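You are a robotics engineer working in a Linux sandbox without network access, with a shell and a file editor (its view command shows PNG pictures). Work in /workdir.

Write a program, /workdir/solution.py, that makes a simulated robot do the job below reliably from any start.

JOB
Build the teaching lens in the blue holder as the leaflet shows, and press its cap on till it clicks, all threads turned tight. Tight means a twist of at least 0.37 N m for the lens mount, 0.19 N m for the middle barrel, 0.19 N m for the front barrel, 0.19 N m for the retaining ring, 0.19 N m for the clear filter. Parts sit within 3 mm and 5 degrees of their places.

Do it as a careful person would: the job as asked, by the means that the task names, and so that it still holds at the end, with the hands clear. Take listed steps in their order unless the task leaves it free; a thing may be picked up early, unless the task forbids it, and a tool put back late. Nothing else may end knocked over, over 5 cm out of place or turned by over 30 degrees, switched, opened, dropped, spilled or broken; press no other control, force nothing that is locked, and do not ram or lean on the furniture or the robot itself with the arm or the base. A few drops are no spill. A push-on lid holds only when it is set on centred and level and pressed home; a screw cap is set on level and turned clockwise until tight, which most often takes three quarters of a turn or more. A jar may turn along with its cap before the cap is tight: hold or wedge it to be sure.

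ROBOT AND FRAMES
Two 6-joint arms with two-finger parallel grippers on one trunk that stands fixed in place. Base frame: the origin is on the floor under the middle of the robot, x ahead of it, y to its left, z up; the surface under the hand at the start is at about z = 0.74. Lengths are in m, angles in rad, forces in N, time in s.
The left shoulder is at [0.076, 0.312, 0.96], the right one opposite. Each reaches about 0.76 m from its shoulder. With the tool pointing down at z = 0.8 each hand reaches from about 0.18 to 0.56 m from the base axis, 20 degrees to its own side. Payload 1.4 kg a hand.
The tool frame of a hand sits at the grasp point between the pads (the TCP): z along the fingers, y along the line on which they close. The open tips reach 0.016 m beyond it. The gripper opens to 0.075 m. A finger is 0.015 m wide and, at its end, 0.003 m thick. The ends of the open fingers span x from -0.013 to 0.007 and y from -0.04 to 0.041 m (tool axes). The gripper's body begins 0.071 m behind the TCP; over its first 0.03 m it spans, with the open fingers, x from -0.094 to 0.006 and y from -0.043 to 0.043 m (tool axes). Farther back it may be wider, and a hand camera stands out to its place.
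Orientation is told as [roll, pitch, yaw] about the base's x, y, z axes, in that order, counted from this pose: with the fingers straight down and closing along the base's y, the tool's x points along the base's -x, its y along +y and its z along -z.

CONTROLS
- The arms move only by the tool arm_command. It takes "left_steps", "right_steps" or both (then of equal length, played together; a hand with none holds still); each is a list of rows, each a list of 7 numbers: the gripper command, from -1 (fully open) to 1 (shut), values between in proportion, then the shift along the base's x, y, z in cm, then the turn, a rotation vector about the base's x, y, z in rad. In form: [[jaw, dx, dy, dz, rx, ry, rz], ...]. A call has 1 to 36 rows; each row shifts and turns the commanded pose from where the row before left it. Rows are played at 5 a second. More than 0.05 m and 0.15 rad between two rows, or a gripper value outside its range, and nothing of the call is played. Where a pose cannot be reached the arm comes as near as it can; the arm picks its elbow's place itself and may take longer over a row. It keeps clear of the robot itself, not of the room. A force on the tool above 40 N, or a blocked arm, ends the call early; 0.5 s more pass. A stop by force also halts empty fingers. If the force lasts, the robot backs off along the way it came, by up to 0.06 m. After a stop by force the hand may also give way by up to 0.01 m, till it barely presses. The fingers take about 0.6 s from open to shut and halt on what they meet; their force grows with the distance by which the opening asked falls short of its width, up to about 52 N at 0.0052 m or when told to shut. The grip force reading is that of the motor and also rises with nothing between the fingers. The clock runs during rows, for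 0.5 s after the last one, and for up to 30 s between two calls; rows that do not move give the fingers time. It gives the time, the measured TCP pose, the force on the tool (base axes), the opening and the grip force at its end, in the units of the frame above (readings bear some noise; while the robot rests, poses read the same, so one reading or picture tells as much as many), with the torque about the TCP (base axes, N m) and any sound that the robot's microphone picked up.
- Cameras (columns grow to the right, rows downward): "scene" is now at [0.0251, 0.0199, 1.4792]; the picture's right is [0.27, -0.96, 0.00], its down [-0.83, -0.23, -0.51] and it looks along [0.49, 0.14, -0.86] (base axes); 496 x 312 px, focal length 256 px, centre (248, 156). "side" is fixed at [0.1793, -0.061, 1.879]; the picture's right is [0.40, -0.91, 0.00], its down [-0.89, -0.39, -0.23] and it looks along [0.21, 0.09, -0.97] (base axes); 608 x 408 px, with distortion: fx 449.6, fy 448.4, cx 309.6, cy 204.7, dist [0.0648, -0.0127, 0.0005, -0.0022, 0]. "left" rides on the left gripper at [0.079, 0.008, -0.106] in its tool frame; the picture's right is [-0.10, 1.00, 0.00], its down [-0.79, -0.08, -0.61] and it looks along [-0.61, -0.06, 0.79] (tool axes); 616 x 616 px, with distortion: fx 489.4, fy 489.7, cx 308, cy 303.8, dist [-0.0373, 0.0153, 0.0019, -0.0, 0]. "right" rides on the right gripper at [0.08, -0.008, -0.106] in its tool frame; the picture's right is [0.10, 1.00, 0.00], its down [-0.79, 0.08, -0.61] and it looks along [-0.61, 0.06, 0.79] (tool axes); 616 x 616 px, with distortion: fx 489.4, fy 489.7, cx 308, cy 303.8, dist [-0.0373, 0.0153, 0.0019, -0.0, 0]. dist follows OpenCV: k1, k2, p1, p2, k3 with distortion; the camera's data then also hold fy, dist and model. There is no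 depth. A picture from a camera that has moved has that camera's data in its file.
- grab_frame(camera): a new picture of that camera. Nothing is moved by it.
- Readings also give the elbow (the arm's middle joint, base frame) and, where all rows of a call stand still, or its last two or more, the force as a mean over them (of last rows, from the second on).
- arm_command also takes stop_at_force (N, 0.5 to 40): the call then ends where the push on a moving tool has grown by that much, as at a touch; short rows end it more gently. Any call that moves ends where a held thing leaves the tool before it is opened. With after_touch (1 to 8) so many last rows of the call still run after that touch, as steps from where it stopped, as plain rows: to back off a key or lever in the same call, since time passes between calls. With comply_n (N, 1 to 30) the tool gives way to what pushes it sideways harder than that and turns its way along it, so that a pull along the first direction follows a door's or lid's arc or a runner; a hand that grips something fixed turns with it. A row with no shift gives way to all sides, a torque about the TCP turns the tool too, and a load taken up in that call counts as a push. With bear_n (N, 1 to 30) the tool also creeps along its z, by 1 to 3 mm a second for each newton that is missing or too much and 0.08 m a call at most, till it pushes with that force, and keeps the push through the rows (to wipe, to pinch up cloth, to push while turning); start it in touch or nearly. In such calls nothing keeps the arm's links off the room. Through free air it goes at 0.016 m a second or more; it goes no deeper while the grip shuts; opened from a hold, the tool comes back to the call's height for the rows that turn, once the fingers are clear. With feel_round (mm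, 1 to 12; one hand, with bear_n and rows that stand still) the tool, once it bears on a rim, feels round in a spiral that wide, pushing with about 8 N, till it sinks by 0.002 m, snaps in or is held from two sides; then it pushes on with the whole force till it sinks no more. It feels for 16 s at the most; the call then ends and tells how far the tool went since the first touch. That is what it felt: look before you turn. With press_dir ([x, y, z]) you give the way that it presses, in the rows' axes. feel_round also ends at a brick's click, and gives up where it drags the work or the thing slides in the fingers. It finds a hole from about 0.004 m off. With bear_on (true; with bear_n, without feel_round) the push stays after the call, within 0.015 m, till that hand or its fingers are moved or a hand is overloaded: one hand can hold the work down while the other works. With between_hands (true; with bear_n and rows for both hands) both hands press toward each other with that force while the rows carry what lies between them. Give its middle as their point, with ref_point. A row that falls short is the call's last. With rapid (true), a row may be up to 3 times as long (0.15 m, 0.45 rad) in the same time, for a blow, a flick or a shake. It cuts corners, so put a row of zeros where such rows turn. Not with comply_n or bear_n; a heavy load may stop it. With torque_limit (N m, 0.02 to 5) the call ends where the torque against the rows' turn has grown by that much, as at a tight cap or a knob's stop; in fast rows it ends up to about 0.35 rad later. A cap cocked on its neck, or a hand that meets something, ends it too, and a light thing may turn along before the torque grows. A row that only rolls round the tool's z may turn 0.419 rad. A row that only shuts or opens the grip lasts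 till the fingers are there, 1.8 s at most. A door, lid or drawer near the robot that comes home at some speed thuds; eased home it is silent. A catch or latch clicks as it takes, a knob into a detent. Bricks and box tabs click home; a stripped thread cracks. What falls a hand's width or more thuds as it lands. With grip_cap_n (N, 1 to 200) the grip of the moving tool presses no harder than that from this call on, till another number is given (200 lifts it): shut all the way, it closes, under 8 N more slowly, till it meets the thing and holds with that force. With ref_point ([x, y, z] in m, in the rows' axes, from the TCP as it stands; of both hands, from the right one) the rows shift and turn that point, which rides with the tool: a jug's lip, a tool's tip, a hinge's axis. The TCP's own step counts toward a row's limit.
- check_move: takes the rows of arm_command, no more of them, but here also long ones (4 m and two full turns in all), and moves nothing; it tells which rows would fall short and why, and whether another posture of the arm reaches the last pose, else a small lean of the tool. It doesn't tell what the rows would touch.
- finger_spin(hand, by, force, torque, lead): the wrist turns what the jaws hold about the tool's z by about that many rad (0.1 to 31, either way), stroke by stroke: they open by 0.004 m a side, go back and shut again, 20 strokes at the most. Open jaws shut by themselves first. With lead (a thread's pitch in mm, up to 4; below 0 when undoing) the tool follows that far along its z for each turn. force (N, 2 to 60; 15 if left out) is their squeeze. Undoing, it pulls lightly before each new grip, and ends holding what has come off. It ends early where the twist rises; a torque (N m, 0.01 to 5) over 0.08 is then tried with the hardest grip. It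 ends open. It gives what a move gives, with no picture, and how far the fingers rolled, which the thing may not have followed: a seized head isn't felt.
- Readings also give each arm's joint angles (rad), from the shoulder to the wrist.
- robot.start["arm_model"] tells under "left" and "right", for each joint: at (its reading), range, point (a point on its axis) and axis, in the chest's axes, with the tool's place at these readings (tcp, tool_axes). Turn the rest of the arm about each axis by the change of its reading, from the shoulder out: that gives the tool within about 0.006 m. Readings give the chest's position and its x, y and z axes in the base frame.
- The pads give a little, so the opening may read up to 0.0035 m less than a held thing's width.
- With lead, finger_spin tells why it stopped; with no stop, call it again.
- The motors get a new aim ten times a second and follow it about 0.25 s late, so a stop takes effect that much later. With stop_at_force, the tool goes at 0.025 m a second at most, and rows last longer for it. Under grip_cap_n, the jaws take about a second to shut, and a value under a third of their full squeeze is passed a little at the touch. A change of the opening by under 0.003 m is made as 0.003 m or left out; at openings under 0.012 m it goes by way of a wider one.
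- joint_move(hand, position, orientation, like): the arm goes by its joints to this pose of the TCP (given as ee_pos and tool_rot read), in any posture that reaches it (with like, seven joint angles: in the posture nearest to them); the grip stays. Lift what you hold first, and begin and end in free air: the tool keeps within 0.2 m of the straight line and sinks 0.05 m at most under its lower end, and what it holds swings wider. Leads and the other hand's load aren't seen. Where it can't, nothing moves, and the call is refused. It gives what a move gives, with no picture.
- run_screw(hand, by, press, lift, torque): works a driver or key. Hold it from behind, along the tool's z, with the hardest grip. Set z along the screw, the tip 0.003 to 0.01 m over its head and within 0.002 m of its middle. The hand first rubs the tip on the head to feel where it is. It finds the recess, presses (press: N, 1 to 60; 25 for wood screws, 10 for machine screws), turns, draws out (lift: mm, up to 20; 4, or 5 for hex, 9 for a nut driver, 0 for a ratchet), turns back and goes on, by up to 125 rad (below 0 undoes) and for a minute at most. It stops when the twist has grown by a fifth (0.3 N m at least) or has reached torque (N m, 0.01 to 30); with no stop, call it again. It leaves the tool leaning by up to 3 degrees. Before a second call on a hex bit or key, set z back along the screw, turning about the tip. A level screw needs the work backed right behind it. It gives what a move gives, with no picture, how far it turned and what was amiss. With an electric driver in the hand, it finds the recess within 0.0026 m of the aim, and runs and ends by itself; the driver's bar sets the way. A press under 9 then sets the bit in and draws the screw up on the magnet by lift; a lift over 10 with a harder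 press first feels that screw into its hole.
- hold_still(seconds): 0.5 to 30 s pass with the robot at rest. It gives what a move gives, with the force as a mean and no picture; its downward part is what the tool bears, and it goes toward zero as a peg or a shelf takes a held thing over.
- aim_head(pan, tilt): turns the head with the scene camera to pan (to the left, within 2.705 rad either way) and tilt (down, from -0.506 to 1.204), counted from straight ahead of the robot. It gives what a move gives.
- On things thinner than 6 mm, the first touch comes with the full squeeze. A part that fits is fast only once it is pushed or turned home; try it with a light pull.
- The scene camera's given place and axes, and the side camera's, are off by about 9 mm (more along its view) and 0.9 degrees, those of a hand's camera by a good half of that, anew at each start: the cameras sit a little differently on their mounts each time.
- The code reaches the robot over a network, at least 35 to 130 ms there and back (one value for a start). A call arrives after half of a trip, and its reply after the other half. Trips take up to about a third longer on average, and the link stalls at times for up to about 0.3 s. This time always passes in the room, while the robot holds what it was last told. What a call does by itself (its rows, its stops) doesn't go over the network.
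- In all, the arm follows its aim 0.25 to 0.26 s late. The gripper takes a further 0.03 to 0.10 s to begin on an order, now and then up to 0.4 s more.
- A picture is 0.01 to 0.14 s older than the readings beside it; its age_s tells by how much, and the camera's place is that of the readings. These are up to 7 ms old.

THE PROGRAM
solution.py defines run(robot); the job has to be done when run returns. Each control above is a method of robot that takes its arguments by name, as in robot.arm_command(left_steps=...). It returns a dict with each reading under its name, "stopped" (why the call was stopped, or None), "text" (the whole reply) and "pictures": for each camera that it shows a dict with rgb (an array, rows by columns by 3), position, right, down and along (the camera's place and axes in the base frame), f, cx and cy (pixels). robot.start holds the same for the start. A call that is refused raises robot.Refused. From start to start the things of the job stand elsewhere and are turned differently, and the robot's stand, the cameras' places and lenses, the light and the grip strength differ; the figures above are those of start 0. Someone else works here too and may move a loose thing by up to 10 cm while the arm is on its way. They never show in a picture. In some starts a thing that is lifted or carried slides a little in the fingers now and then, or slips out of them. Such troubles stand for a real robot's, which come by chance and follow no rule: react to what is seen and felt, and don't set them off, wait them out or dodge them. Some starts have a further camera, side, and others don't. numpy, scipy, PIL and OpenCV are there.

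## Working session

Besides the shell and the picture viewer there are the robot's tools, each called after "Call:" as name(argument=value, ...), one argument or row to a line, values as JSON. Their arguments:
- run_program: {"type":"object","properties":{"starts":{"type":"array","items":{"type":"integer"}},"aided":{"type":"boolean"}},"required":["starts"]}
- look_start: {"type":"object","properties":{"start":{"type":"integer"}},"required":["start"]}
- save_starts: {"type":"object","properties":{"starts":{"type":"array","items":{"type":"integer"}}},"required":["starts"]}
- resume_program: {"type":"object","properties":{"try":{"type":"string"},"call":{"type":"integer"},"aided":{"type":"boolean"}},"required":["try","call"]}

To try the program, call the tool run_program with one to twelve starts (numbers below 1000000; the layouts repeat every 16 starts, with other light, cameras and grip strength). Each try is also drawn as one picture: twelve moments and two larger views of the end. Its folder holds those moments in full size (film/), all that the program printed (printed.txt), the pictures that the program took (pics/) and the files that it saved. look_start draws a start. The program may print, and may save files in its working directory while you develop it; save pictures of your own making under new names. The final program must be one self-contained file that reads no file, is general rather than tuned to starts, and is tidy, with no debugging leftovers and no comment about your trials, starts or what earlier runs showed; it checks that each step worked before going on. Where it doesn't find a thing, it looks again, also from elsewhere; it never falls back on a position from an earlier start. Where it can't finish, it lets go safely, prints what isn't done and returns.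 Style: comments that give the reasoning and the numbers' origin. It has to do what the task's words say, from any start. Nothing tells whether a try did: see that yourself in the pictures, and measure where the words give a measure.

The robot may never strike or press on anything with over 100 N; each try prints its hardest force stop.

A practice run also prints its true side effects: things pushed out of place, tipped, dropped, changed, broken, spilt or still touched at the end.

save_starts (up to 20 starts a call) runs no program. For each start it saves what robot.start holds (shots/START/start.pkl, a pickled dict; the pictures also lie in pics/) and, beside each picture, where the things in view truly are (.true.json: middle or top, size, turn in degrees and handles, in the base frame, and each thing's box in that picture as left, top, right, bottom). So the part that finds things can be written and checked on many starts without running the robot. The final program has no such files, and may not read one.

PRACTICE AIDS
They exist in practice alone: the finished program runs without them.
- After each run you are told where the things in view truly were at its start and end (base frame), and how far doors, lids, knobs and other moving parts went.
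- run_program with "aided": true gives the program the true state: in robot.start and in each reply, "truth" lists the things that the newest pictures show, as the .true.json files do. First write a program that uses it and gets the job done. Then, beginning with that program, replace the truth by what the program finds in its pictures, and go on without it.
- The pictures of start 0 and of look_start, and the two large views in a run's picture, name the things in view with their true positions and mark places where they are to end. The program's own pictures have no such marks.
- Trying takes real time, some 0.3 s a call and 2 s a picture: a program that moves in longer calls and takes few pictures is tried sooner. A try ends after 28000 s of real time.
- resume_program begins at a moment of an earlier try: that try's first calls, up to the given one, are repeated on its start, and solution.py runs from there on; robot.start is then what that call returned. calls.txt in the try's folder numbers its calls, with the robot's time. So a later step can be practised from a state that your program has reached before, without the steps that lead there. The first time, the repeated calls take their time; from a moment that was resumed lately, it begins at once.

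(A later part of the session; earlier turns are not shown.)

View /workdir/v/chk215.png

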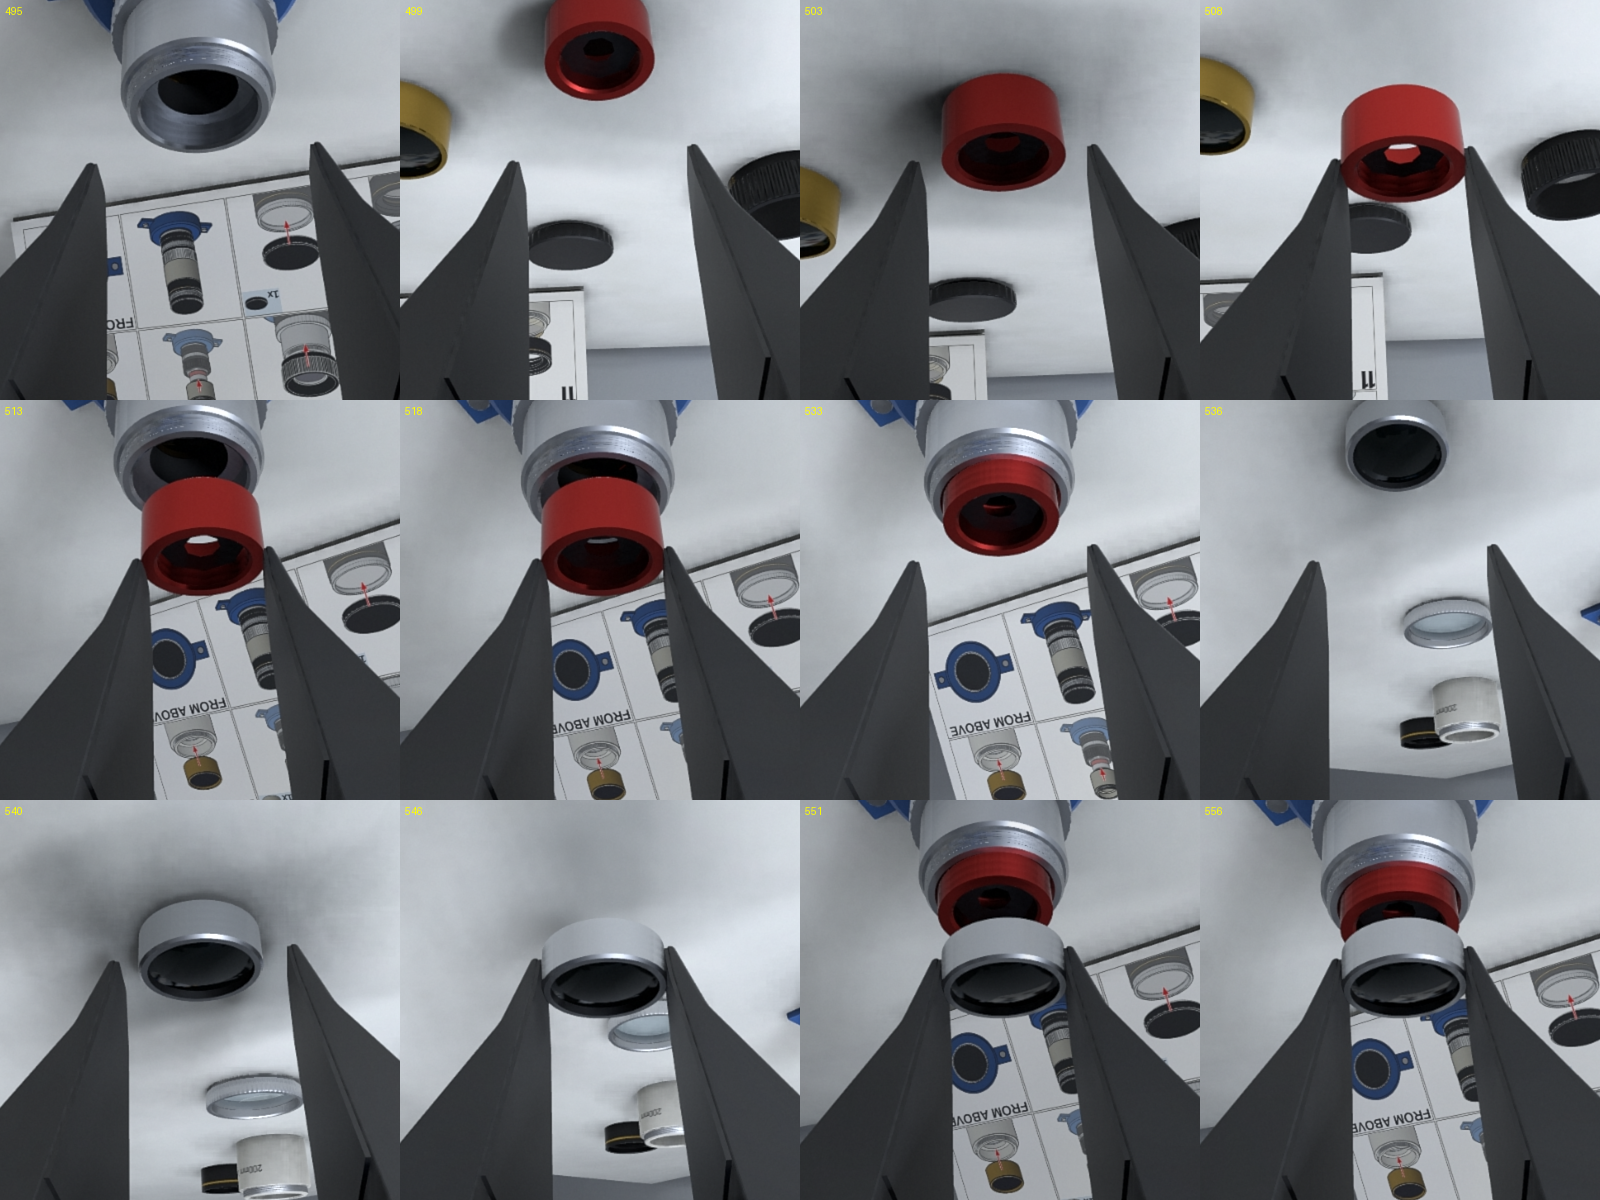

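View /workdir/runs/049_start209/film.png

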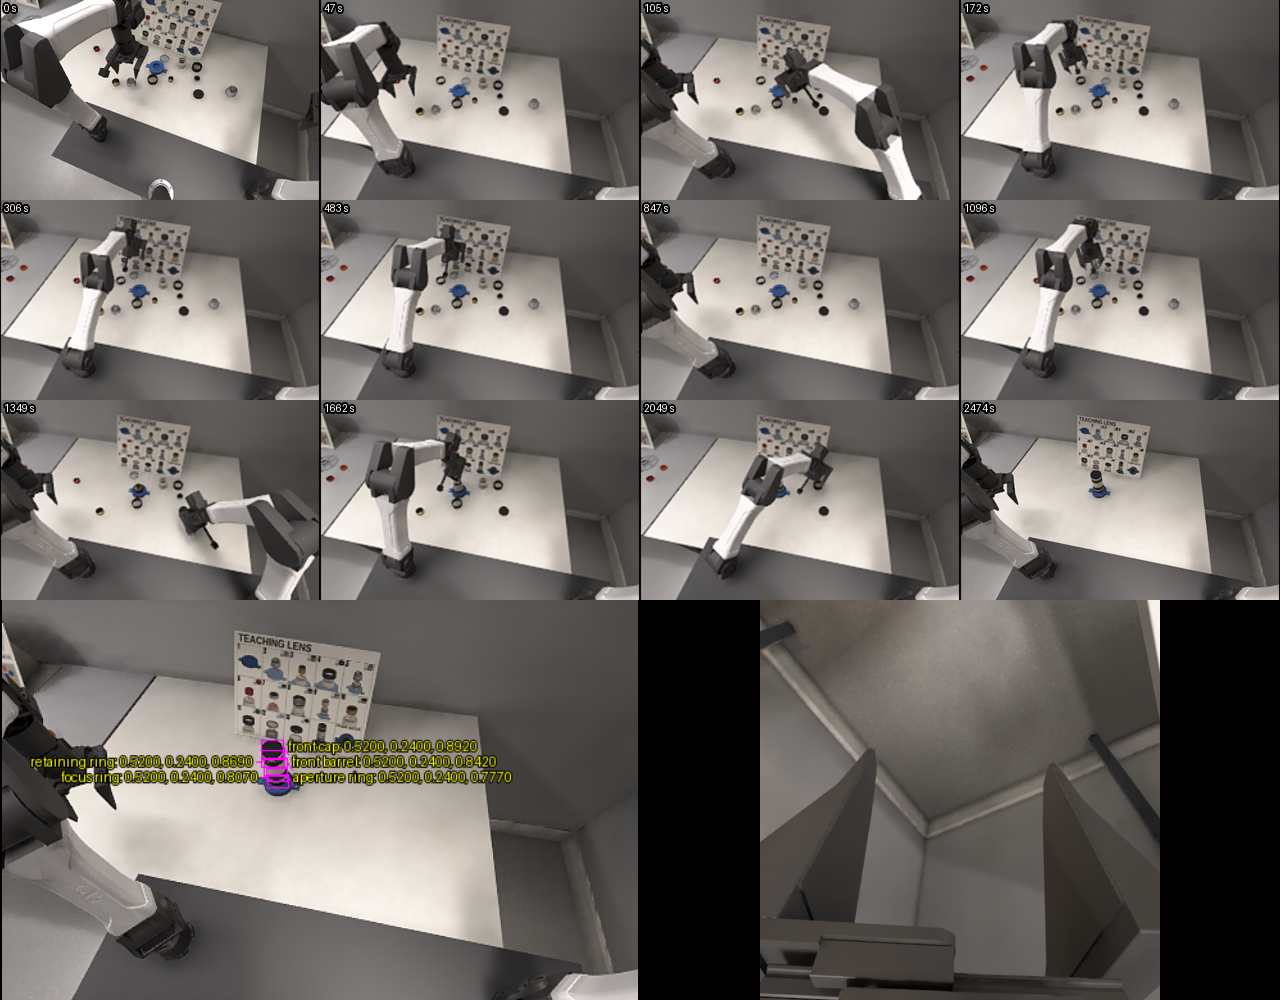

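```bash
cd /workdir; sed -n 1,560p solution.py
```

```text
"""Builds the teaching lens in its holder and presses the cap on.

The twelve parts are turned shapes of known size, so the hand cameras find them by fitting their
edges. Every fit also teaches a filter how far the arms are off their readings. The left hand takes
the parts in the leaflet's order, centres each over the lens by sight, lowers it by feel, and screws
it tight or presses it home. Parts that it can't take where they stand are first moved to a free spot,
by either hand. After each step the lens is looked at again; a part that has slipped or been moved
is searched for, stood up if it has fallen over, and fitted anew.
"""

import itertools
import math

import cv2
import numpy as np
from scipy.spatial.transform import Rotation

MM = 1e-3
TABLE = 0.74
WORK_X, WORK_Y = (0.18, 0.82), (-0.62, 0.78)  # this robot's table; the next one has a kit of its own
UP = np.array([0.0, 0.0, 1.0])
SIDES = {"left": 1, "right": -1}

# ----------------------------------------------------------------------------------------------
# Geometry and kinematics
# ----------------------------------------------------------------------------------------------

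DOWN = np.diag([-1.0, 1.0, -1.0])  # the tool's axes at roll = pitch = yaw = 0


def norm(v):
    return float(np.linalg.norm(v))


def skew(v):
    return np.array([[0, -v[2], v[1]], [v[2], 0, -v[0]], [-v[1], v[0], 0]], float)


def rot(v):
    """Rotation matrix of a rotation vector."""
    return cv2.Rodrigues(np.array(v, float))[0]


def rotvec(R):
    return Rotation.from_matrix(R).as_rotvec()


def turn(angle):
    return rot(UP * angle)


def heading(yaw):
    return np.array([math.cos(yaw), math.sin(yaw), 0.0])


def aim(yaw, tilt):
    """Tool axes with level jaws and the fingers leaning by tilt from the vertical toward yaw."""
    return turn(yaw) @ rot([0, -tilt, 0]) @ DOWN


def yaw_of(R):
    return math.atan2(-R[0, 1], R[1, 1])


def between(a, b):
    """Rotation vector that takes the unit vector a to b."""
    w = np.cross(a, b)
    return w * math.atan2(norm(w), a @ b) / max(norm(w), 1e-12)


def frame_of(axis):
    """Some right-handed frame whose z is the given axis."""
    x = np.cross([0, 1.0, 0] if abs(axis[1]) < 0.9 else [1.0, 0, 0], axis)
    x /= norm(x)
    return np.column_stack([x, np.cross(axis, x), axis])


# The figures of robot.start["arm_model"], brought to the posture with the upper arm upright and
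# the tool straight down. The two arms are mirror images, 0.3 m to either side.
HOME_ANGLES = np.array([0, 0, math.pi / 2, math.pi / 2, math.pi / 2, 0])
HOME_POINTS = np.array([[0.06, 0, 0.96], [0.08, 0, 0.96], [0.08, 0, 1.224],
                        [0.325, 0, 1.284], [0.325, 0, 1.21], [0.325, 0, 1.1747]])
HOME_TCP = np.array([0.281, 0, 1.0437])
JOINT_RANGE = np.array([[-2.583, 3.019], [-1.536, 2.059], [0.035, 3.054],
                        [-1.536, 1.536], [0.035, 3.107], [-2.059, 2.059]])
UPPER_ARM, FOREARM = 0.264, math.hypot(0.245, 0.06)
STRAIGHT = math.atan2(0.06, 0.245)  # the elbow's angle with the arm at full stretch
# Rough link masses (joint that carries it, kg, place); only the pattern of the sag matters.
LINK_MASSES = [(1, 1.0, (0.08, 0, 1.1)), (2, 0.9, (0.2, 0, 1.27)),
               (3, 0.4, (0.34, 0, 1.24)), (5, 0.9, (0.325, 0, 1.14))]


def shoulder(side):
    return HOME_POINTS[0] + [0, 0.3 * SIDES[side], 0]


def bearing(side, p):
    """Direction in which the place p lies, seen from that arm's first joint."""
    s = shoulder(side)
    return math.atan2(p[1] - s[1], p[0] - s[0])


def outward(side, p):
    return heading(bearing(side, p))


class Chain:
    """Forward kinematics: the tool's pose p, R and the joints' points, axes and gravity loads."""

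    def __init__(self, side, q):
        s = SIDES[side]
        self.shift = np.array([0, 0.3 * s, 0])
        axes = np.array([[0, 0, -s], [0, 1, 0], [0, 1, 0], [0, 1, 0], [s, 0, 0], [0, 0, s]], float)
        R, t = np.eye(3), np.zeros(3)
        self.points, self.axes, self.links = np.zeros((6, 3)), np.zeros((6, 3)), []
        for i in range(6):
            point = HOME_POINTS[i] + self.shift
            self.points[i], self.axes[i] = R @ point + t, R @ axes[i]
            step = rot(axes[i] * (q[i] - HOME_ANGLES[i]))
            R, t = R @ step, t + R @ (point - step @ point)
            self.links.append((R, t))
        self.p, self.R = R @ (HOME_TCP + self.shift) + t, R @ DOWN

    def jacobian(self, point):
        return np.vstack([np.cross(self.axes, point - self.points).T, self.axes.T])

    def loads(self):
        torque = np.zeros(6)
        for link, mass, place in LINK_MASSES:
            R, t = self.links[link]
            arm, axes = R @ (place + self.shift) + t - self.points, self.axes
            lever = axes[:, 1] * arm[:, 0] - axes[:, 0] * arm[:, 1]
            torque[:link + 1] += 9.81 * mass * lever[:link + 1]
        return torque


def inverse(side, p, R):
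    """Joint angles (elbow up) for a tool pose, or None. The last two axes meet in the wrist point,
    and the three middle joints are parallel, so this has a closed form."""
    s = SIDES[side]
    wrist = p + R @ np.array([-0.044, 0, -0.1663]) - shoulder(side)
    azimuth = math.atan2(wrist[1], wrist[0])
    M = turn(-azimuth) @ R @ DOWN
    pitch = math.atan2(M[0, 2], M[2, 2])
    x = math.hypot(wrist[0], wrist[1]) - 0.02 + 0.074 * math.sin(pitch)
    z = wrist[2] + 0.074 * math.cos(pitch)
    cosine = (x * x + z * z - UPPER_ARM ** 2 - FOREARM ** 2) / (2 * UPPER_ARM * FOREARM)
    if abs(cosine) > 1:
        return None
    bend = math.acos(cosine)
    lift = math.atan2(x, z) - math.atan2(FOREARM * math.sin(bend), UPPER_ARM + FOREARM * cosine)
    elbow = STRAIGHT + bend
    return np.array([-s * azimuth, lift, elbow, pitch - lift - elbow + math.pi,
                     math.pi / 2 - s * math.asin(np.clip(M[1, 2], -1, 1)),
                     s * math.atan2(M[1, 0], M[1, 1])])


def in_range(q):
    return q is not None and np.all(q > JOINT_RANGE[:, 0] + 0.04) and np.all(q < JOINT_RANGE[:, 1] - 0.04)


# ----------------------------------------------------------------------------------------------
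# The kit
# ----------------------------------------------------------------------------------------------

class Shape:
    """A turned part, in mm above its foot. rings: solid rings (inner r, outer r, z0, z1), which
    hide what lies behind them. edges: what shows as a line in a picture, circles (r, z) and the
    outlines of cylinders (r, z0, z1)."""

    def __init__(self, rings, edges, warp=np.eye(3)):
        self.rings, self.edges, self.warp = np.array(rings, float), list(edges), warp
        self.radius, self.height = self.rings[:, 1].max() * MM, self.rings[:, 3].max() * MM

    def carrying(self, other, z):
        """This shape with another one standing on its axis at the height z."""
        z /= MM
        raised = [(e[0], *(h + z for h in e[1:])) for e in other.edges]
        return Shape(np.vstack([self.rings, other.rings + [0, 0, z, z]]), self.edges + raised)

    def squashed(self, direction, scale):
        """This shape made narrower along a direction (in the frame in which it is looked for)."""
        return Shape(self.rings, self.edges, np.eye(3) - (1 - scale) * np.outer(direction, direction))


class Part:
    """Heights of the part's foot above the table (mm): seat, when it is home; rest, when it is set
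    on but not yet turned or pressed; entry, where its bore or spigot begins to guide it. wall: the
    radius at which it is gripped. tip: how high above its foot the fingers end, so that they stay
    clear of the parts below. ends: faint edges and those of the underside, which tell which way
    round a fallen part lies."""

    def __init__(self, name, colour, shape, fit="loose", seat=0, rest=None, entry=0, wall=0, tip=0,
                 turns=0, torque=0, soft=False, ends=()):
        self.name, self.colour, self.shape = name, np.array(colour), shape
        self.whole = Shape(shape.rings, shape.edges + list(ends))
        self.fit, self.turns, self.torque, self.soft = fit, turns, torque, soft
        self.seat, self.rest, self.entry = seat * MM, (rest or seat) * MM, entry * MM
        self.wall, self.tip = wall * MM, tip * MM


# Colours of the wall, as tone() gives them, and the brightness of the middle. What shows in the
# middle of an open ring depends on the view.
BLACK, GREY, GOLD, RED = (-1.6, 0, 0), (-0.45, 0, 0), (-0.8, 0.15, 0.5), (-1.5, 0.9, 0)
DARK, CLEAR, OPEN = (-1.7,), (-0.2,), (np.nan,)

HOLDER = Part("holder", (), Shape(
    [(-1, 43.8, 0, 13.9), (20.4, 43.8, 13.9, 19.1), (20.4, 40.9, 19.1, 22), (20.4, 28.2, 22, 24)],
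    [(43.8, -1.4), (43.8, 19.1), (40.9, 22), (28.25, 23.9), (20.45, 23.9), (19.6, 13.9),
     (28.25, 22), (43.8, 3.5, 18)]))

# In the leaflet's order. The sizes are measured from close pictures of the parts.
KIT = [
    Part("lens mount", GREY + OPEN, Shape(
        [(13, 19, 0, 6), (13, 27, 6, 10), (15.2, 23, 10, 27), (15.2, 20.3, 27, 34), (13, 16, 10, 20)],
        [(15.2, 32.9), (19.35, 33.9), (22.95, 26.9), (22.95, 10), (26.95, 10), (26.95, 6), (13, 20),
         (22.95, 11, 26), (20.45, 28, 32)]),
        "thread", seat=18, rest=19, entry=24, wall=23, tip=13, turns=0.17, torque=0.37,
        ends=[(18, -0.1), (19.1, 0.8), (13, 0)]),
    Part("small lens cell", GOLD + DARK, Shape(
        [(12.8, 14.8, 0, 24), (-1, 14, 0, 20.8)],
        [(14.8, 23.5), (12.8, 24), (14.8, 0.3), (14.8, 1.3, 23)]),
        seat=38, entry=52, wall=14.8, tip=15, ends=[(11, 20.8), (12.3, -0.6)]),
    Part("aperture ring", BLACK + OPEN, Shape(
        [(23.3, 28, 0, 17.5)],
        [(27.85, 17.4), (23.25, 17.4), (28, 0.3), (23.25, 1), (27.85, 1.3, 16.4)]),
        seat=28, entry=45, wall=28, tip=4),
    Part("middle barrel", GREY + OPEN, Shape(
        [(20.8, 28, 0, 8.5), (16.5, 24.3, 7.3, 17.5), (12.9, 24.3, 16.5, 29.8), (18.2, 24.3, 29.8, 33.4),
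         (18.2, 22.2, 33.4, 40)],
        [(18.15, 39.3), (21.35, 40.3), (24.3, 33.4), (24.3, 8.6), (28, 8.6), (28.1, 1.1), (12.9, 29.8),
         (12.9, 16.5), (24.2, 9.6, 32.4), (22.2, 34.4, 38.3)]),
        "thread", seat=46, rest=49, entry=52, wall=24.3, tip=17, turns=3, torque=0.19,
        ends=[(21, 0.5), (20.8, 7), (16.5, 7.5)]),
    Part("iris unit", RED + OPEN, Shape(
        [(14.2, 17.9, 0, 18), (5.2, 16, 10.5, 12)],
        [(17.9, 18), (14.15, 18.2), (17.8, 0.7), (17.8, 1.4, 17.2)]),
        seat=76, entry=86, wall=17.8, tip=11, ends=[(5, 11.25), (13.2, 17), (13.8, -0.3)]),
    Part("flat lens cell", GREY + DARK, Shape(
        [(15.3, 17.7, 3, 15), (-1, 16.5, 3, 12), (-1, 12.9, 0, 4)],
        [(17.15, 15.2), (15.25, 15.2), (17.85, 3.1), (17.85, 3.3, 14.2)]),
        seat=91, entry=94, wall=17.8, tip=4.5, ends=[(12.9, 0.8), (10.8, 0.15), (13, 2.9)]),
    Part("focus ring", BLACK + OPEN, Shape(
        [(24.9, 28.3, 0, 24)],
        [(28.4, 24.1), (24.9, 24.1), (27.9, 0.1), (25.1, 0.6), (28.9, 6, 23)]),
        seat=55, entry=81, wall=28.9, tip=8, soft=True, ends=[(28.25, 5.3)]),
    Part("front barrel", GREY + OPEN, Shape(
        [(23, 28.8, 0, 8), (18.6, 28.8, 7, 28), (15.9, 28.8, 27, 32), (21.3, 28.8, 32, 38), (21.3, 25.9, 38, 43.8)],
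        [(21.3, 42.8), (24.95, 43.8), (28.85, 37.9), (28.85, 0.1), (15.9, 31.9), (15.9, 27), (25.95, 38.1),
         (21.3, 31.9), (28.85, 1.1, 36)]),
        "thread", seat=80, rest=83, entry=99, wall=28.8, tip=20, turns=3, torque=0.19,
        ends=[(22.75, 0.75), (22.8, 6.1), (18.65, 7.1)]),
    Part("large lens cell", GOLD + DARK, Shape(
        [(18.8, 20.8, 0, 20), (-1, 20, 0, 16.3)],
        [(20.8, 19.5), (18.85, 19.9), (20.8, 0.3), (20.8, 1.1, 19)]),
        seat=112, entry=124, wall=20.8, tip=12.5, ends=[(17, 16.3), (18.25, -0.5)]),
    Part("retaining ring", BLACK + OPEN, Shape(
        [(26.5, 28.8, 0, 22), (18.9, 26.5, 9, 17)],
        [(28.75, 21.9), (26.5, 21.9), (28.75, 0), (18.85, 16.9), (19.35, 9), (28.85, 15.9), (28.85, 14.1),
         (28.75, 1, 21)]),
        "thread", seat=118, rest=121, entry=125, wall=28.8, tip=6, turns=3, torque=0.19,
        ends=[(25.6, 0.15), (21.65, 7.4)]),
    Part("clear filter", GREY + CLEAR, Shape(
        [(24.9, 27.7, 2.5, 10), (23.1, 26, 0, 3.9)],
        [(27.6, 10.4), (24.85, 9.9), (27.45, 2.2), (23.1, 3.9), (27.8, 3.5, 9.4)]),
        "thread", seat=138, rest=139, entry=141, wall=27.8, tip=4.5, turns=2, torque=0.19,
        ends=[(25.8, 0.1), (23.8, -0.2)]),
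    Part("front cap", BLACK + DARK, Shape(
        [(-1, 28.2, 3.5, 11.5), (-1, 24.5, 0, 3.5)],
        [(28, 11), (28.15, 3.1), (28.45, 4.1, 10)]),
        "snap", seat=145, rest=146, entry=148, wall=28.4, tip=4.5, ends=[(24.85, 0.2), (25, 2.1)]),
]
THINGS = [HOLDER] + KIT


# ----------------------------------------------------------------------------------------------
# Finding a known shape in a picture
# ----------------------------------------------------------------------------------------------

class View:
    """One picture with its lens. Points are in the camera's frame (right, down, along)."""

    def __init__(self, picture):
        self.rgb = picture["rgb"]
        self.rows, self.columns = self.rgb.shape[:2]
        self.f = np.array([picture["f"], picture.get("fy", picture["f"])], float)
        self.centre = np.array([picture["cx"], picture["cy"]], float)
        self.dist = np.array(picture.get("dist", np.zeros(5)), float)
        u, _, v = np.linalg.svd(np.column_stack([picture["right"], picture["down"], picture["along"]]))
        self.given = np.array(picture["position"], float), u @ v
        self.smooth = cv2.GaussianBlur(self.rgb.astype(np.float32), (0, 0), 0.6)
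        self.blocked = np.zeros((self.rows, self.columns), np.uint8)
        # Edge direction as a doubled-angle vector of length 0..1, so that faint and strong edges of
        # either polarity count alike. The square root evens out the grain; 0.07 is its slope.
        root = cv2.GaussianBlur(np.sqrt(self.smooth + 4), (0, 0), 0.8)
        gx, gy = cv2.Sobel(root, cv2.CV_32F, 1, 0) / 8, cv2.Sobel(root, cv2.CV_32F, 0, 1) / 8
        xx, xy, yy = (gx * gx).mean(2), (gx * gy).mean(2), (gy * gy).mean(2)
        self.directions = np.dstack([xx - yy, 2 * xy]) / (xx + yy + 0.07 ** 2)[..., None]

    def project(self, X):
        x, y = X[..., 0] / X[..., 2], X[..., 1] / X[..., 2]
        k1, k2, p1, p2, k3 = self.dist
        r = np.minimum(x * x + y * y, 2.0)
        gain = 1 + r * (k1 + r * (k2 + r * k3))
        return np.stack([x * gain + 2 * p1 * x * y + p2 * (r + 2 * x * x),
                         y * gain + 2 * p2 * x * y + p1 * (r + 2 * y * y)], -1) * self.f + self.centre

    def rays(self, pixels):
        K = np.array([[self.f[0], 0, self.centre[0]], [0, self.f[1], self.centre[1]], [0, 0, 1]])
        flat = cv2.undistortPoints(np.array(pixels, float).reshape(-1, 1, 2), K, self.dist).reshape(-1, 2)
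        return np.column_stack([flat, np.ones(len(flat))])

    def trace(self, X, tangents):
        """Pixels and unit normals of edge points, and which of them the picture shows."""
        pixels = self.project(X)
        t = self.project(X + 1e-4 * tangents) - pixels
        normals = np.column_stack([t[:, 1], -t[:, 0]]) / (np.linalg.norm(t, axis=1)[:, None] + 1e-12)
        return pixels, normals, self.shows(pixels) & (X[:, 2] > 0.02)

    def shows(self, pixels):
        ok = np.all((pixels > 4) & (pixels < [self.columns - 5, self.rows - 5]), axis=1)
        column, row = pixels[ok].round().astype(int).T
        ok[ok] = self.blocked[row, column] == 0
        return ok

    def block(self, X, grow):
        """Marks the convex hull of these points, and grow pixels around it, as hidden."""
        X = X[X[:, 2] > 0.01]
        if len(X) > 2:
            hull = cv2.convexHull(self.project(X).clip(-5000, 5000).round().astype(np.int32))
            cv2.fillConvexPoly(self.blocked, hull, 1)
            cv2.polylines(self.blocked, [hull], True, 1, 2 * grow + 1)

    def best_shift(self, pixels, normals, reach):
        """The shift, within reach pixels, at which the edge directions agree best, and its score."""
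        field = cv2.copyMakeBorder(self.directions, reach, reach, reach, reach, cv2.BORDER_CONSTANT)
        size = 2 * reach + 1
        score = np.zeros((size, size), np.float32)
        for (column, row), (nx, ny) in zip(pixels.round().astype(int), normals):
            window = field[row:row + size, column:column + size]
            score += (nx * nx - ny * ny) * window[..., 0] + 2 * nx * ny * window[..., 1]
        row, column = np.unravel_index(score.argmax(), score.shape)
        return score[row, column] / len(pixels), np.array([column - reach, row - reach], float)

    def nearest_edges(self, pixels, normals, reach):
        """For each point, the way along its normal to the nearest edge and that edge's clarity 0..1."""
        steps = np.arange(-reach - 1, reach + 1.01, 0.5)
        line = pixels[:, None] + normals[:, None] * steps[None, :, None]
        along = np.column_stack([-normals[:, 1], normals[:, 0]])[:, None]
        profile = sum(cv2.remap(self.smooth, (line + along * k).astype(np.float32), None, cv2.INTER_CUBIC,
                                borderMode=cv2.BORDER_REPLICATE) for k in (-1.2, 0, 1.2)) / 3
        slope = np.sqrt(((profile[:, 2:] - profile[:, :-2]) ** 2).mean(2))
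        contrast = slope[:, 1:-1] ** 2 / (4 * (profile[:, 2:-2].mean(2).clip(0) + 4))
        peak = (slope[:, 1:-1] >= slope[:, :-2]) & (slope[:, 1:-1] > slope[:, 2:])
        clarity = peak * contrast / (contrast + 0.15 ** 2)
        steps = steps[2:-2]
        j = (clarity * np.exp(-0.5 * (steps / (0.6 * reach)) ** 2)).argmax(1)
        i = np.arange(len(j))
        a, b, c = slope[i, j], slope[i, j + 1], slope[i, j + 2]
        return steps[j] + 0.5 * np.clip(0.5 * (a - c) / np.minimum(a - 2 * b + c, -1e-6), -0.5, 0.5), clarity[i, j]

    def pixels_per_metre(self, X, normals):
        """How far an edge moves along its normal as its point X moves."""
        g = normals * self.f / X[:, 2:]
        return np.column_stack([g, -(g * X[:, :2]).sum(1) / X[:, 2]])


def hidden_by(rings, X, eye):
    """Which points X a shape's rings hide from the eye (all in the shape's frame). The rings are
    shrunk by half a millimetre, or they would hide their own chamfered edges."""
    d = eye - X
    dz = np.where(abs(d[:, 2]) < 1e-9, 1e-9, d[:, 2])
    a, b, c = (d[:, :2] ** 2).sum(1) + 1e-12, (d[:, :2] * X[:, :2]).sum(1), (X[:, :2] ** 2).sum(1)
    hidden = np.zeros(len(X), bool)
    for inner, outer, z0, z1 in (rings + [0.5, -0.5, 0.5, -0.5]) * MM:
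        ta, tb = (z0 - X[:, 2]) / dz, (z1 - X[:, 2]) / dz
        t0, t1 = np.maximum(np.minimum(ta, tb), 0), np.minimum(np.maximum(ta, tb), 1)
        near, first, last = ((a * t + 2 * b) * t + c for t in (np.clip(-b / a, t0, t1), t0, t1))
        hidden |= (t1 > t0) & (near < outer ** 2) & (np.maximum(first, last) > max(inner, 0) ** 2)
    return hidden


def edge_points(shape, view, foot, axis, gap=3.0):
    """Points about gap pixels apart on the edges that face the camera, with pixels and normals, the
    edges' numbers, and the share of such points that is in the picture and not blocked."""
    F = shape.warp @ frame_of(axis)
    eye = -np.linalg.solve(F, foot)
    density = view.f[0] / norm(foot + axis * shape.height / 2) / gap
    azimuth, distance = math.atan2(eye[1], eye[0]), math.hypot(eye[0], eye[1])
    rows = []
    for number, edge in enumerate(shape.edges):
        r, z = edge[0] * MM, edge[1] * MM
        if len(edge) == 2:
            n = max(12, int(2 * math.pi * r * density))
            t = azimuth + (np.arange(n) + 0.5) * 2 * math.pi / n
            rows.append(np.column_stack([r * np.cos(t), r * np.sin(t), np.full(n, z),
                                         -np.sin(t), np.cos(t), np.zeros(n), np.full(n, number)]))
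        elif distance > 1.3 * r:
            length = edge[2] * MM - z
            n = max(1, int(length * density * distance / norm(eye)))
            for t in azimuth + np.array([-1, 1]) * math.acos(r / distance):
                rows.append([[r * math.cos(t), r * math.sin(t), z + length * (k + 0.5) / n, 0, 0, 1, number]
                             for k in range(n)])
    rows = np.vstack(rows)
    rows = rows[~hidden_by(shape.rings, rows[:, :3], eye)]
    X = rows[:, :3] @ F.T + foot
    pixels, normals, ok = view.trace(X, rows[:, 3:6] @ F.T)
    return X[ok], pixels[ok], normals[ok], rows[ok, 6].astype(int), ok.mean() if len(ok) else 0.0


class Fit:
    """A shape's pose in the camera's frame. information: the inverse covariance of the foot's place
    and of the axis's lean (about the x and y of frame_of). score: 0..1, how much of the edge was
    found. share: how much of it is in view. evidence: grows with the length of edge found beyond the
    0.35 that a wrong shape gets by chance, so a plain shape does not win over a richer one."""

    def __init__(self, foot, axis, information, matches, share):
        self.foot, self.axis, self.information, self.share = foot, axis, information, share
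        self.score, self.evidence = float(matches.mean()), float((matches - 0.35).sum())


def refine(shape, view, foot, axis, lean=0.03):
    """Draws a pose that is a few pixels off onto the edges (robust Gauss-Newton)."""
    first_foot, first_axis = foot, axis
    prior = np.array([1 / 0.01 ** 2] * 3 + [1 / lean ** 2] * 2)
    for reach in (5, 4, 3, 3, 2, 2, 2):
        X, pixels, normals, _, share = edge_points(shape, view, foot, axis)
        if len(X) < 15:
            return None
        way, clarity = view.nearest_edges(pixels, normals, reach)
        g, F = view.pixels_per_metre(X, normals), frame_of(axis)[:, :2]
        J = np.column_stack([g, np.cross(X - foot, g) @ F])
        back, step = np.r_[first_foot - foot, F.T @ np.cross(axis, first_axis)], np.zeros(5)
        for _ in range(4):
            weight = 0.5 * clarity / (1 + ((way - J @ step) / (0.3 * reach)) ** 2) ** 2
            information = (J.T * weight) @ J
            step = np.linalg.solve(information + np.diag(prior), J.T @ (weight * way) + prior * back)
        foot, axis = foot + step[:3], rot(F @ step[3:]) @ axis
    return Fit(foot, axis, information, clarity * np.exp(-0.5 * ((way - J @ step) / 0.7) ** 2), share)


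def find(shape, view, foot, axis, reach, depth, lean=0.03):
    """Looks for a shape within reach pixels and a share depth of its distance from a guessed pose."""
    guesses, middle = [], foot + axis * shape.height / 2
    # One step in distance moves the outline by about a pixel and a half.
    count = int(min(4, depth * shape.radius * view.f[0] / norm(middle) / 1.5 + 0.5))
    for scale in 1 + depth * np.arange(-count, count + 1) / max(count, 1):
        X, pixels, normals, _, _ = edge_points(shape, view, middle * scale - middle + foot, axis, 5)
        if len(X) >= 10:
            score, shift = view.best_shift(pixels, normals, reach)
            ray = view.rays(view.project(middle) + shift)[0]
            swing = rot(between(middle / norm(middle), ray / norm(ray)))
            guesses.append((score, swing @ (middle * scale - middle + foot), swing @ axis))
    guesses.sort(key=lambda guess: -guess[0])
    fits = [refine(shape, view, foot, axis, lean) for _, foot, axis in guesses[:3]]
    return max(filter(None, fits), key=lambda fit: fit.score, default=None)


def hull_points(shape, foot, axis):
    t = np.linspace(0, 2 * math.pi, 24, endpoint=False)
    circles = [np.column_stack([r * np.cos(t), r * np.sin(t), np.full(24, z)])
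               for _, r, z0, z1 in shape.rings * MM for z in (z0, z1)]
    return np.vstack(circles) @ frame_of(axis).T + foot


def tone(shape, view, foot, axis):
    """The colour just inside a shape's outline against that of the table just outside, which
    cancels light and colour cast: log ratios of green, of red to green, of green to blue, and of
    green in the middle of the top. The table is the brighter half of what lies around."""
    corners = cv2.convexHull(view.project(hull_points(shape, foot, axis)).astype(np.float32))[:, 0]
    outline = np.vstack([corners + (np.roll(corners, 1, 0) - corners) * t for t in (0, 0.33, 0.67)])
    centre, top = corners.mean(0), view.project(foot + axis * shape.height)
    middle = top + np.vstack([(outline - centre) * scale for scale in (0.15, 0.3)])
    samples = []
    for pixels in (centre + (outline - centre) * 0.93, centre + (outline - centre) * 1.25, middle):
        columns, rows = pixels[view.shows(pixels)].round().astype(int).T
        if len(rows) < 5:
            return np.full(4, 9.0)
        samples.append(view.smooth[rows, columns] + 8)
    wall, around, middle = samples
    table = np.median(around[around[:, 1] >= np.median(around[:, 1])], 0)
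    red, green, blue = np.log(np.median(wall, 0) / table)
    return np.array([green, red - green, green - blue, math.log(np.median(middle[:, 1]) / table[1])])


def has_colour(part, view, foot, axis, fallen=False):
    """Metal and glass mirror their surroundings, so brightness counts for less than hue. From straight
    above, a bare rim mirrors the lamp and outshines the table."""
    colour = np.minimum(tone(part.shape, view, foot, axis), [-0.2, 9, 9, 9])
    return norm(np.nan_to_num(colour - part.colour) * [1, 1.8, 2.2, 0 if fallen else 0.6]) < 0.85


def in_work_area(place):
    return WORK_X[0] < place[0] < WORK_X[1] and WORK_Y[0] < place[1] < WORK_Y[1]


def middle_height(shape, axis):
    """How high above the table the middle of a shape lies that rests with this axis."""
    radii, heights = shape.rings[:, 1:2] * MM, shape.rings[:, 2:] * MM - shape.height / 2
    return float(np.max(radii * norm(axis[:2]) - heights * axis[2]))


def resting(shape, place, axis):
    """The foot of a shape that rests on the table with its middle over this place."""
    return np.r_[place[:2], TABLE + middle_height(shape, axis)] - axis * shape.height / 2


def resting_axes(shape, yaw=0.0):
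    """The ways a shape can rest: upright, upside down, and on its side in steps of 6 degrees. A flange
    makes it slope, by the angle that brings its middle lowest."""
    slopes = [rot([0, slope, 0]) @ heading(0) for slope in np.arange(0, 0.27, 0.02)]
    side = min(slopes, key=lambda axis: middle_height(shape, axis))
    return [UP, -UP] + [turn(yaw + k * math.pi / 30) @ side for k in range(60)]


def leeway(axis):
    """By how much the true axis may differ from one of the resting axes."""
    return 0.03 if abs(axis[2]) > 0.7 else 0.15


def on_table(view, camera, pixel, shape, axis):
    """The foot (camera frame) of a resting shape whose middle shows at the pixel; None if that lies
    outside the work area or too far off to tell parts apart."""
    eye, axes = camera
    ray = axes @ view.rays(pixel)[0]
    if ray[2] > -0.1:
        return None
    foot = ray * (TABLE + middle_height(shape, axis) - eye[2]) / ray[2] - axis * shape.height / 2
    return foot @ axes if norm(foot) < 0.45 and in_work_area(eye + foot) else None


def identify(parts, view, camera, pixel, fallen):
    """Which of these parts stands (or has fallen) within about 3 cm of a pixel: (part, fit) or None."""
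    found = []
    for part in parts:
        shape, guesses = part.whole if fallen else part.shape, []
        for attitude in resting_axes(shape)[1:] if fallen else [UP]:
            foot, axis = on_table(view, camera, pixel, shape, attitude), attitude @ camera[1]
            if foot is None:
                continue
            X, pixels, normals, _, _ = edge_points(shape, view, foot, axis, 6)
            if len(X) < 10:
                continue
            score, shift = view.best_shift(pixels, normals, int(0.036 * view.f[0] / norm(foot)))
            foot = on_table(view, camera, pixel + shift, shape, attitude)
            if score > 0.25 and foot is not None:
                guesses.append(((score - 0.15) * len(X), foot, axis, leeway(attitude)))
        for _, foot, axis, lean in sorted(guesses, key=lambda guess: -guess[0])[:8]:
            if has_colour(part, view, foot, axis, fallen):
                fit = find(shape, view, foot, axis, 6, 0.0, lean)
                if fit is not None and fit.score > 0.42 and has_colour(part, view, fit.foot, fit.axis, fallen):
                    found.append((part, fit))
    return max(found, key=lambda pair: pair[1].evidence, default=None)


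def sightings(parts, view, camera, fallen=False):
    """Tries these parts wherever the unblocked part of a picture is rich in edges. Yields (part, fit)
    for each that shows nearly whole, or half of which fits beyond doubt."""
    parts, tried = list(parts), np.zeros_like(view.blocked)
    edges = np.linalg.norm(view.directions, axis=2)
```

```bash
cd /workdir/runs/049_start209; awk '$2>150 && $2<1150' calls.txt | awk '{d=$2-p; p=$2; if (d>12) print $0, "gap", d}' | tr '\n' ';' | cut -c1-3500; echo; awk '$2>120 && $2<1150' calls.txt | (head -1; tail -1); ls pics/*.png | sed 's/pics\///; s/.png//' | sort -n | tr '\n' ' ' | cut -c1-1500
```

```text
78 154.4 s arm_command gap 154.4;91 198.8 s arm_command gap 16.6;128 320.8 s arm_command gap 13.2;190 515.8 s arm_command gap 32.6;196 557.8 s arm_command gap 32.4;199 591.9 s arm_command gap 32.9;202 616.3 s arm_command gap 23.2;205 650.1 s arm_command gap 32.6;208 683.8 s arm_command gap 32.4;220 714.3 s arm_command gap 13.7;223 733.2 s arm_command gap 17.7;226 765.9 s arm_command gap 31.5;229 786.8 s arm_command gap 19.7;232 805.4 s arm_command gap 17.4;235 826.6 s arm_command gap 20;238 847.1 s arm_command gap 19.3;242 884.6 s arm_command gap 32;245 917.9 s arm_command gap 32.1;248 952.7 s arm_command gap 33.6;251 985.4 s arm_command gap 31.5;263 1033.9 s arm_command gap 31.8;275 1083.2 s arm_command gap 32.6;

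66 121.1 s arm_command
000_left 000_right 000_scene 000_side 005_scene 008_left 012_left 016_left 019_left 023_left 026_left 030_left 034_left 038_left 042_left 045_left 049_left 053_left 056_left 060_left 064_left 068_left 074_right 078_right 081_right 085_right 089_right 093_right 097_right 101_right 106_left 110_left 114_left 118_left 122_left 125_left 129_left 132_left 136_left 139_left 144_left 147_left 151_left 154_left 158_left 161_left 165_left 168_left 172_left 175_left 178_left 182_left 185_left 188_left 192_left 196_right 199_right 203_right 206_right 209_right 213_right 217_left 221_left 224_left 228_left 232_left 235_left 239_left 243_left 246_left 250_left 254_left 257_left 260_left 263_left 266_left 270_left 273_left 277_left 280_left 283_left 288_right 291_right 295_right 298_right 302_right 305_right 308_right 311_right 314_right 318_right 321_right 324_right 328_left 332_left 335_left 338_left 341_left 345_left 353_left 357_left 363_left 368_left 392_left 395_left 399_left 406_left 410_left 415_left 421_left 435_left 438_left 442_left 447_left 452_left 458_left 479_left 483_right 487_right 495_right 498_right 513_right 517_left 521_left 529_left 535_left 540_left 632_left 636_left 640_left 647_left 651_left 657_left 673_left 676_left 681_left 687_left 693_left 698_left 723_left 726_left 730_left 737_left 740_left 745_left 750_left 777_left 780_left 784_left 790_left 795_left 801_left 806_left 810_left 891_left 894_left 898_left 905_left 912_left 915_left 918_left 921_left 924_left
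```

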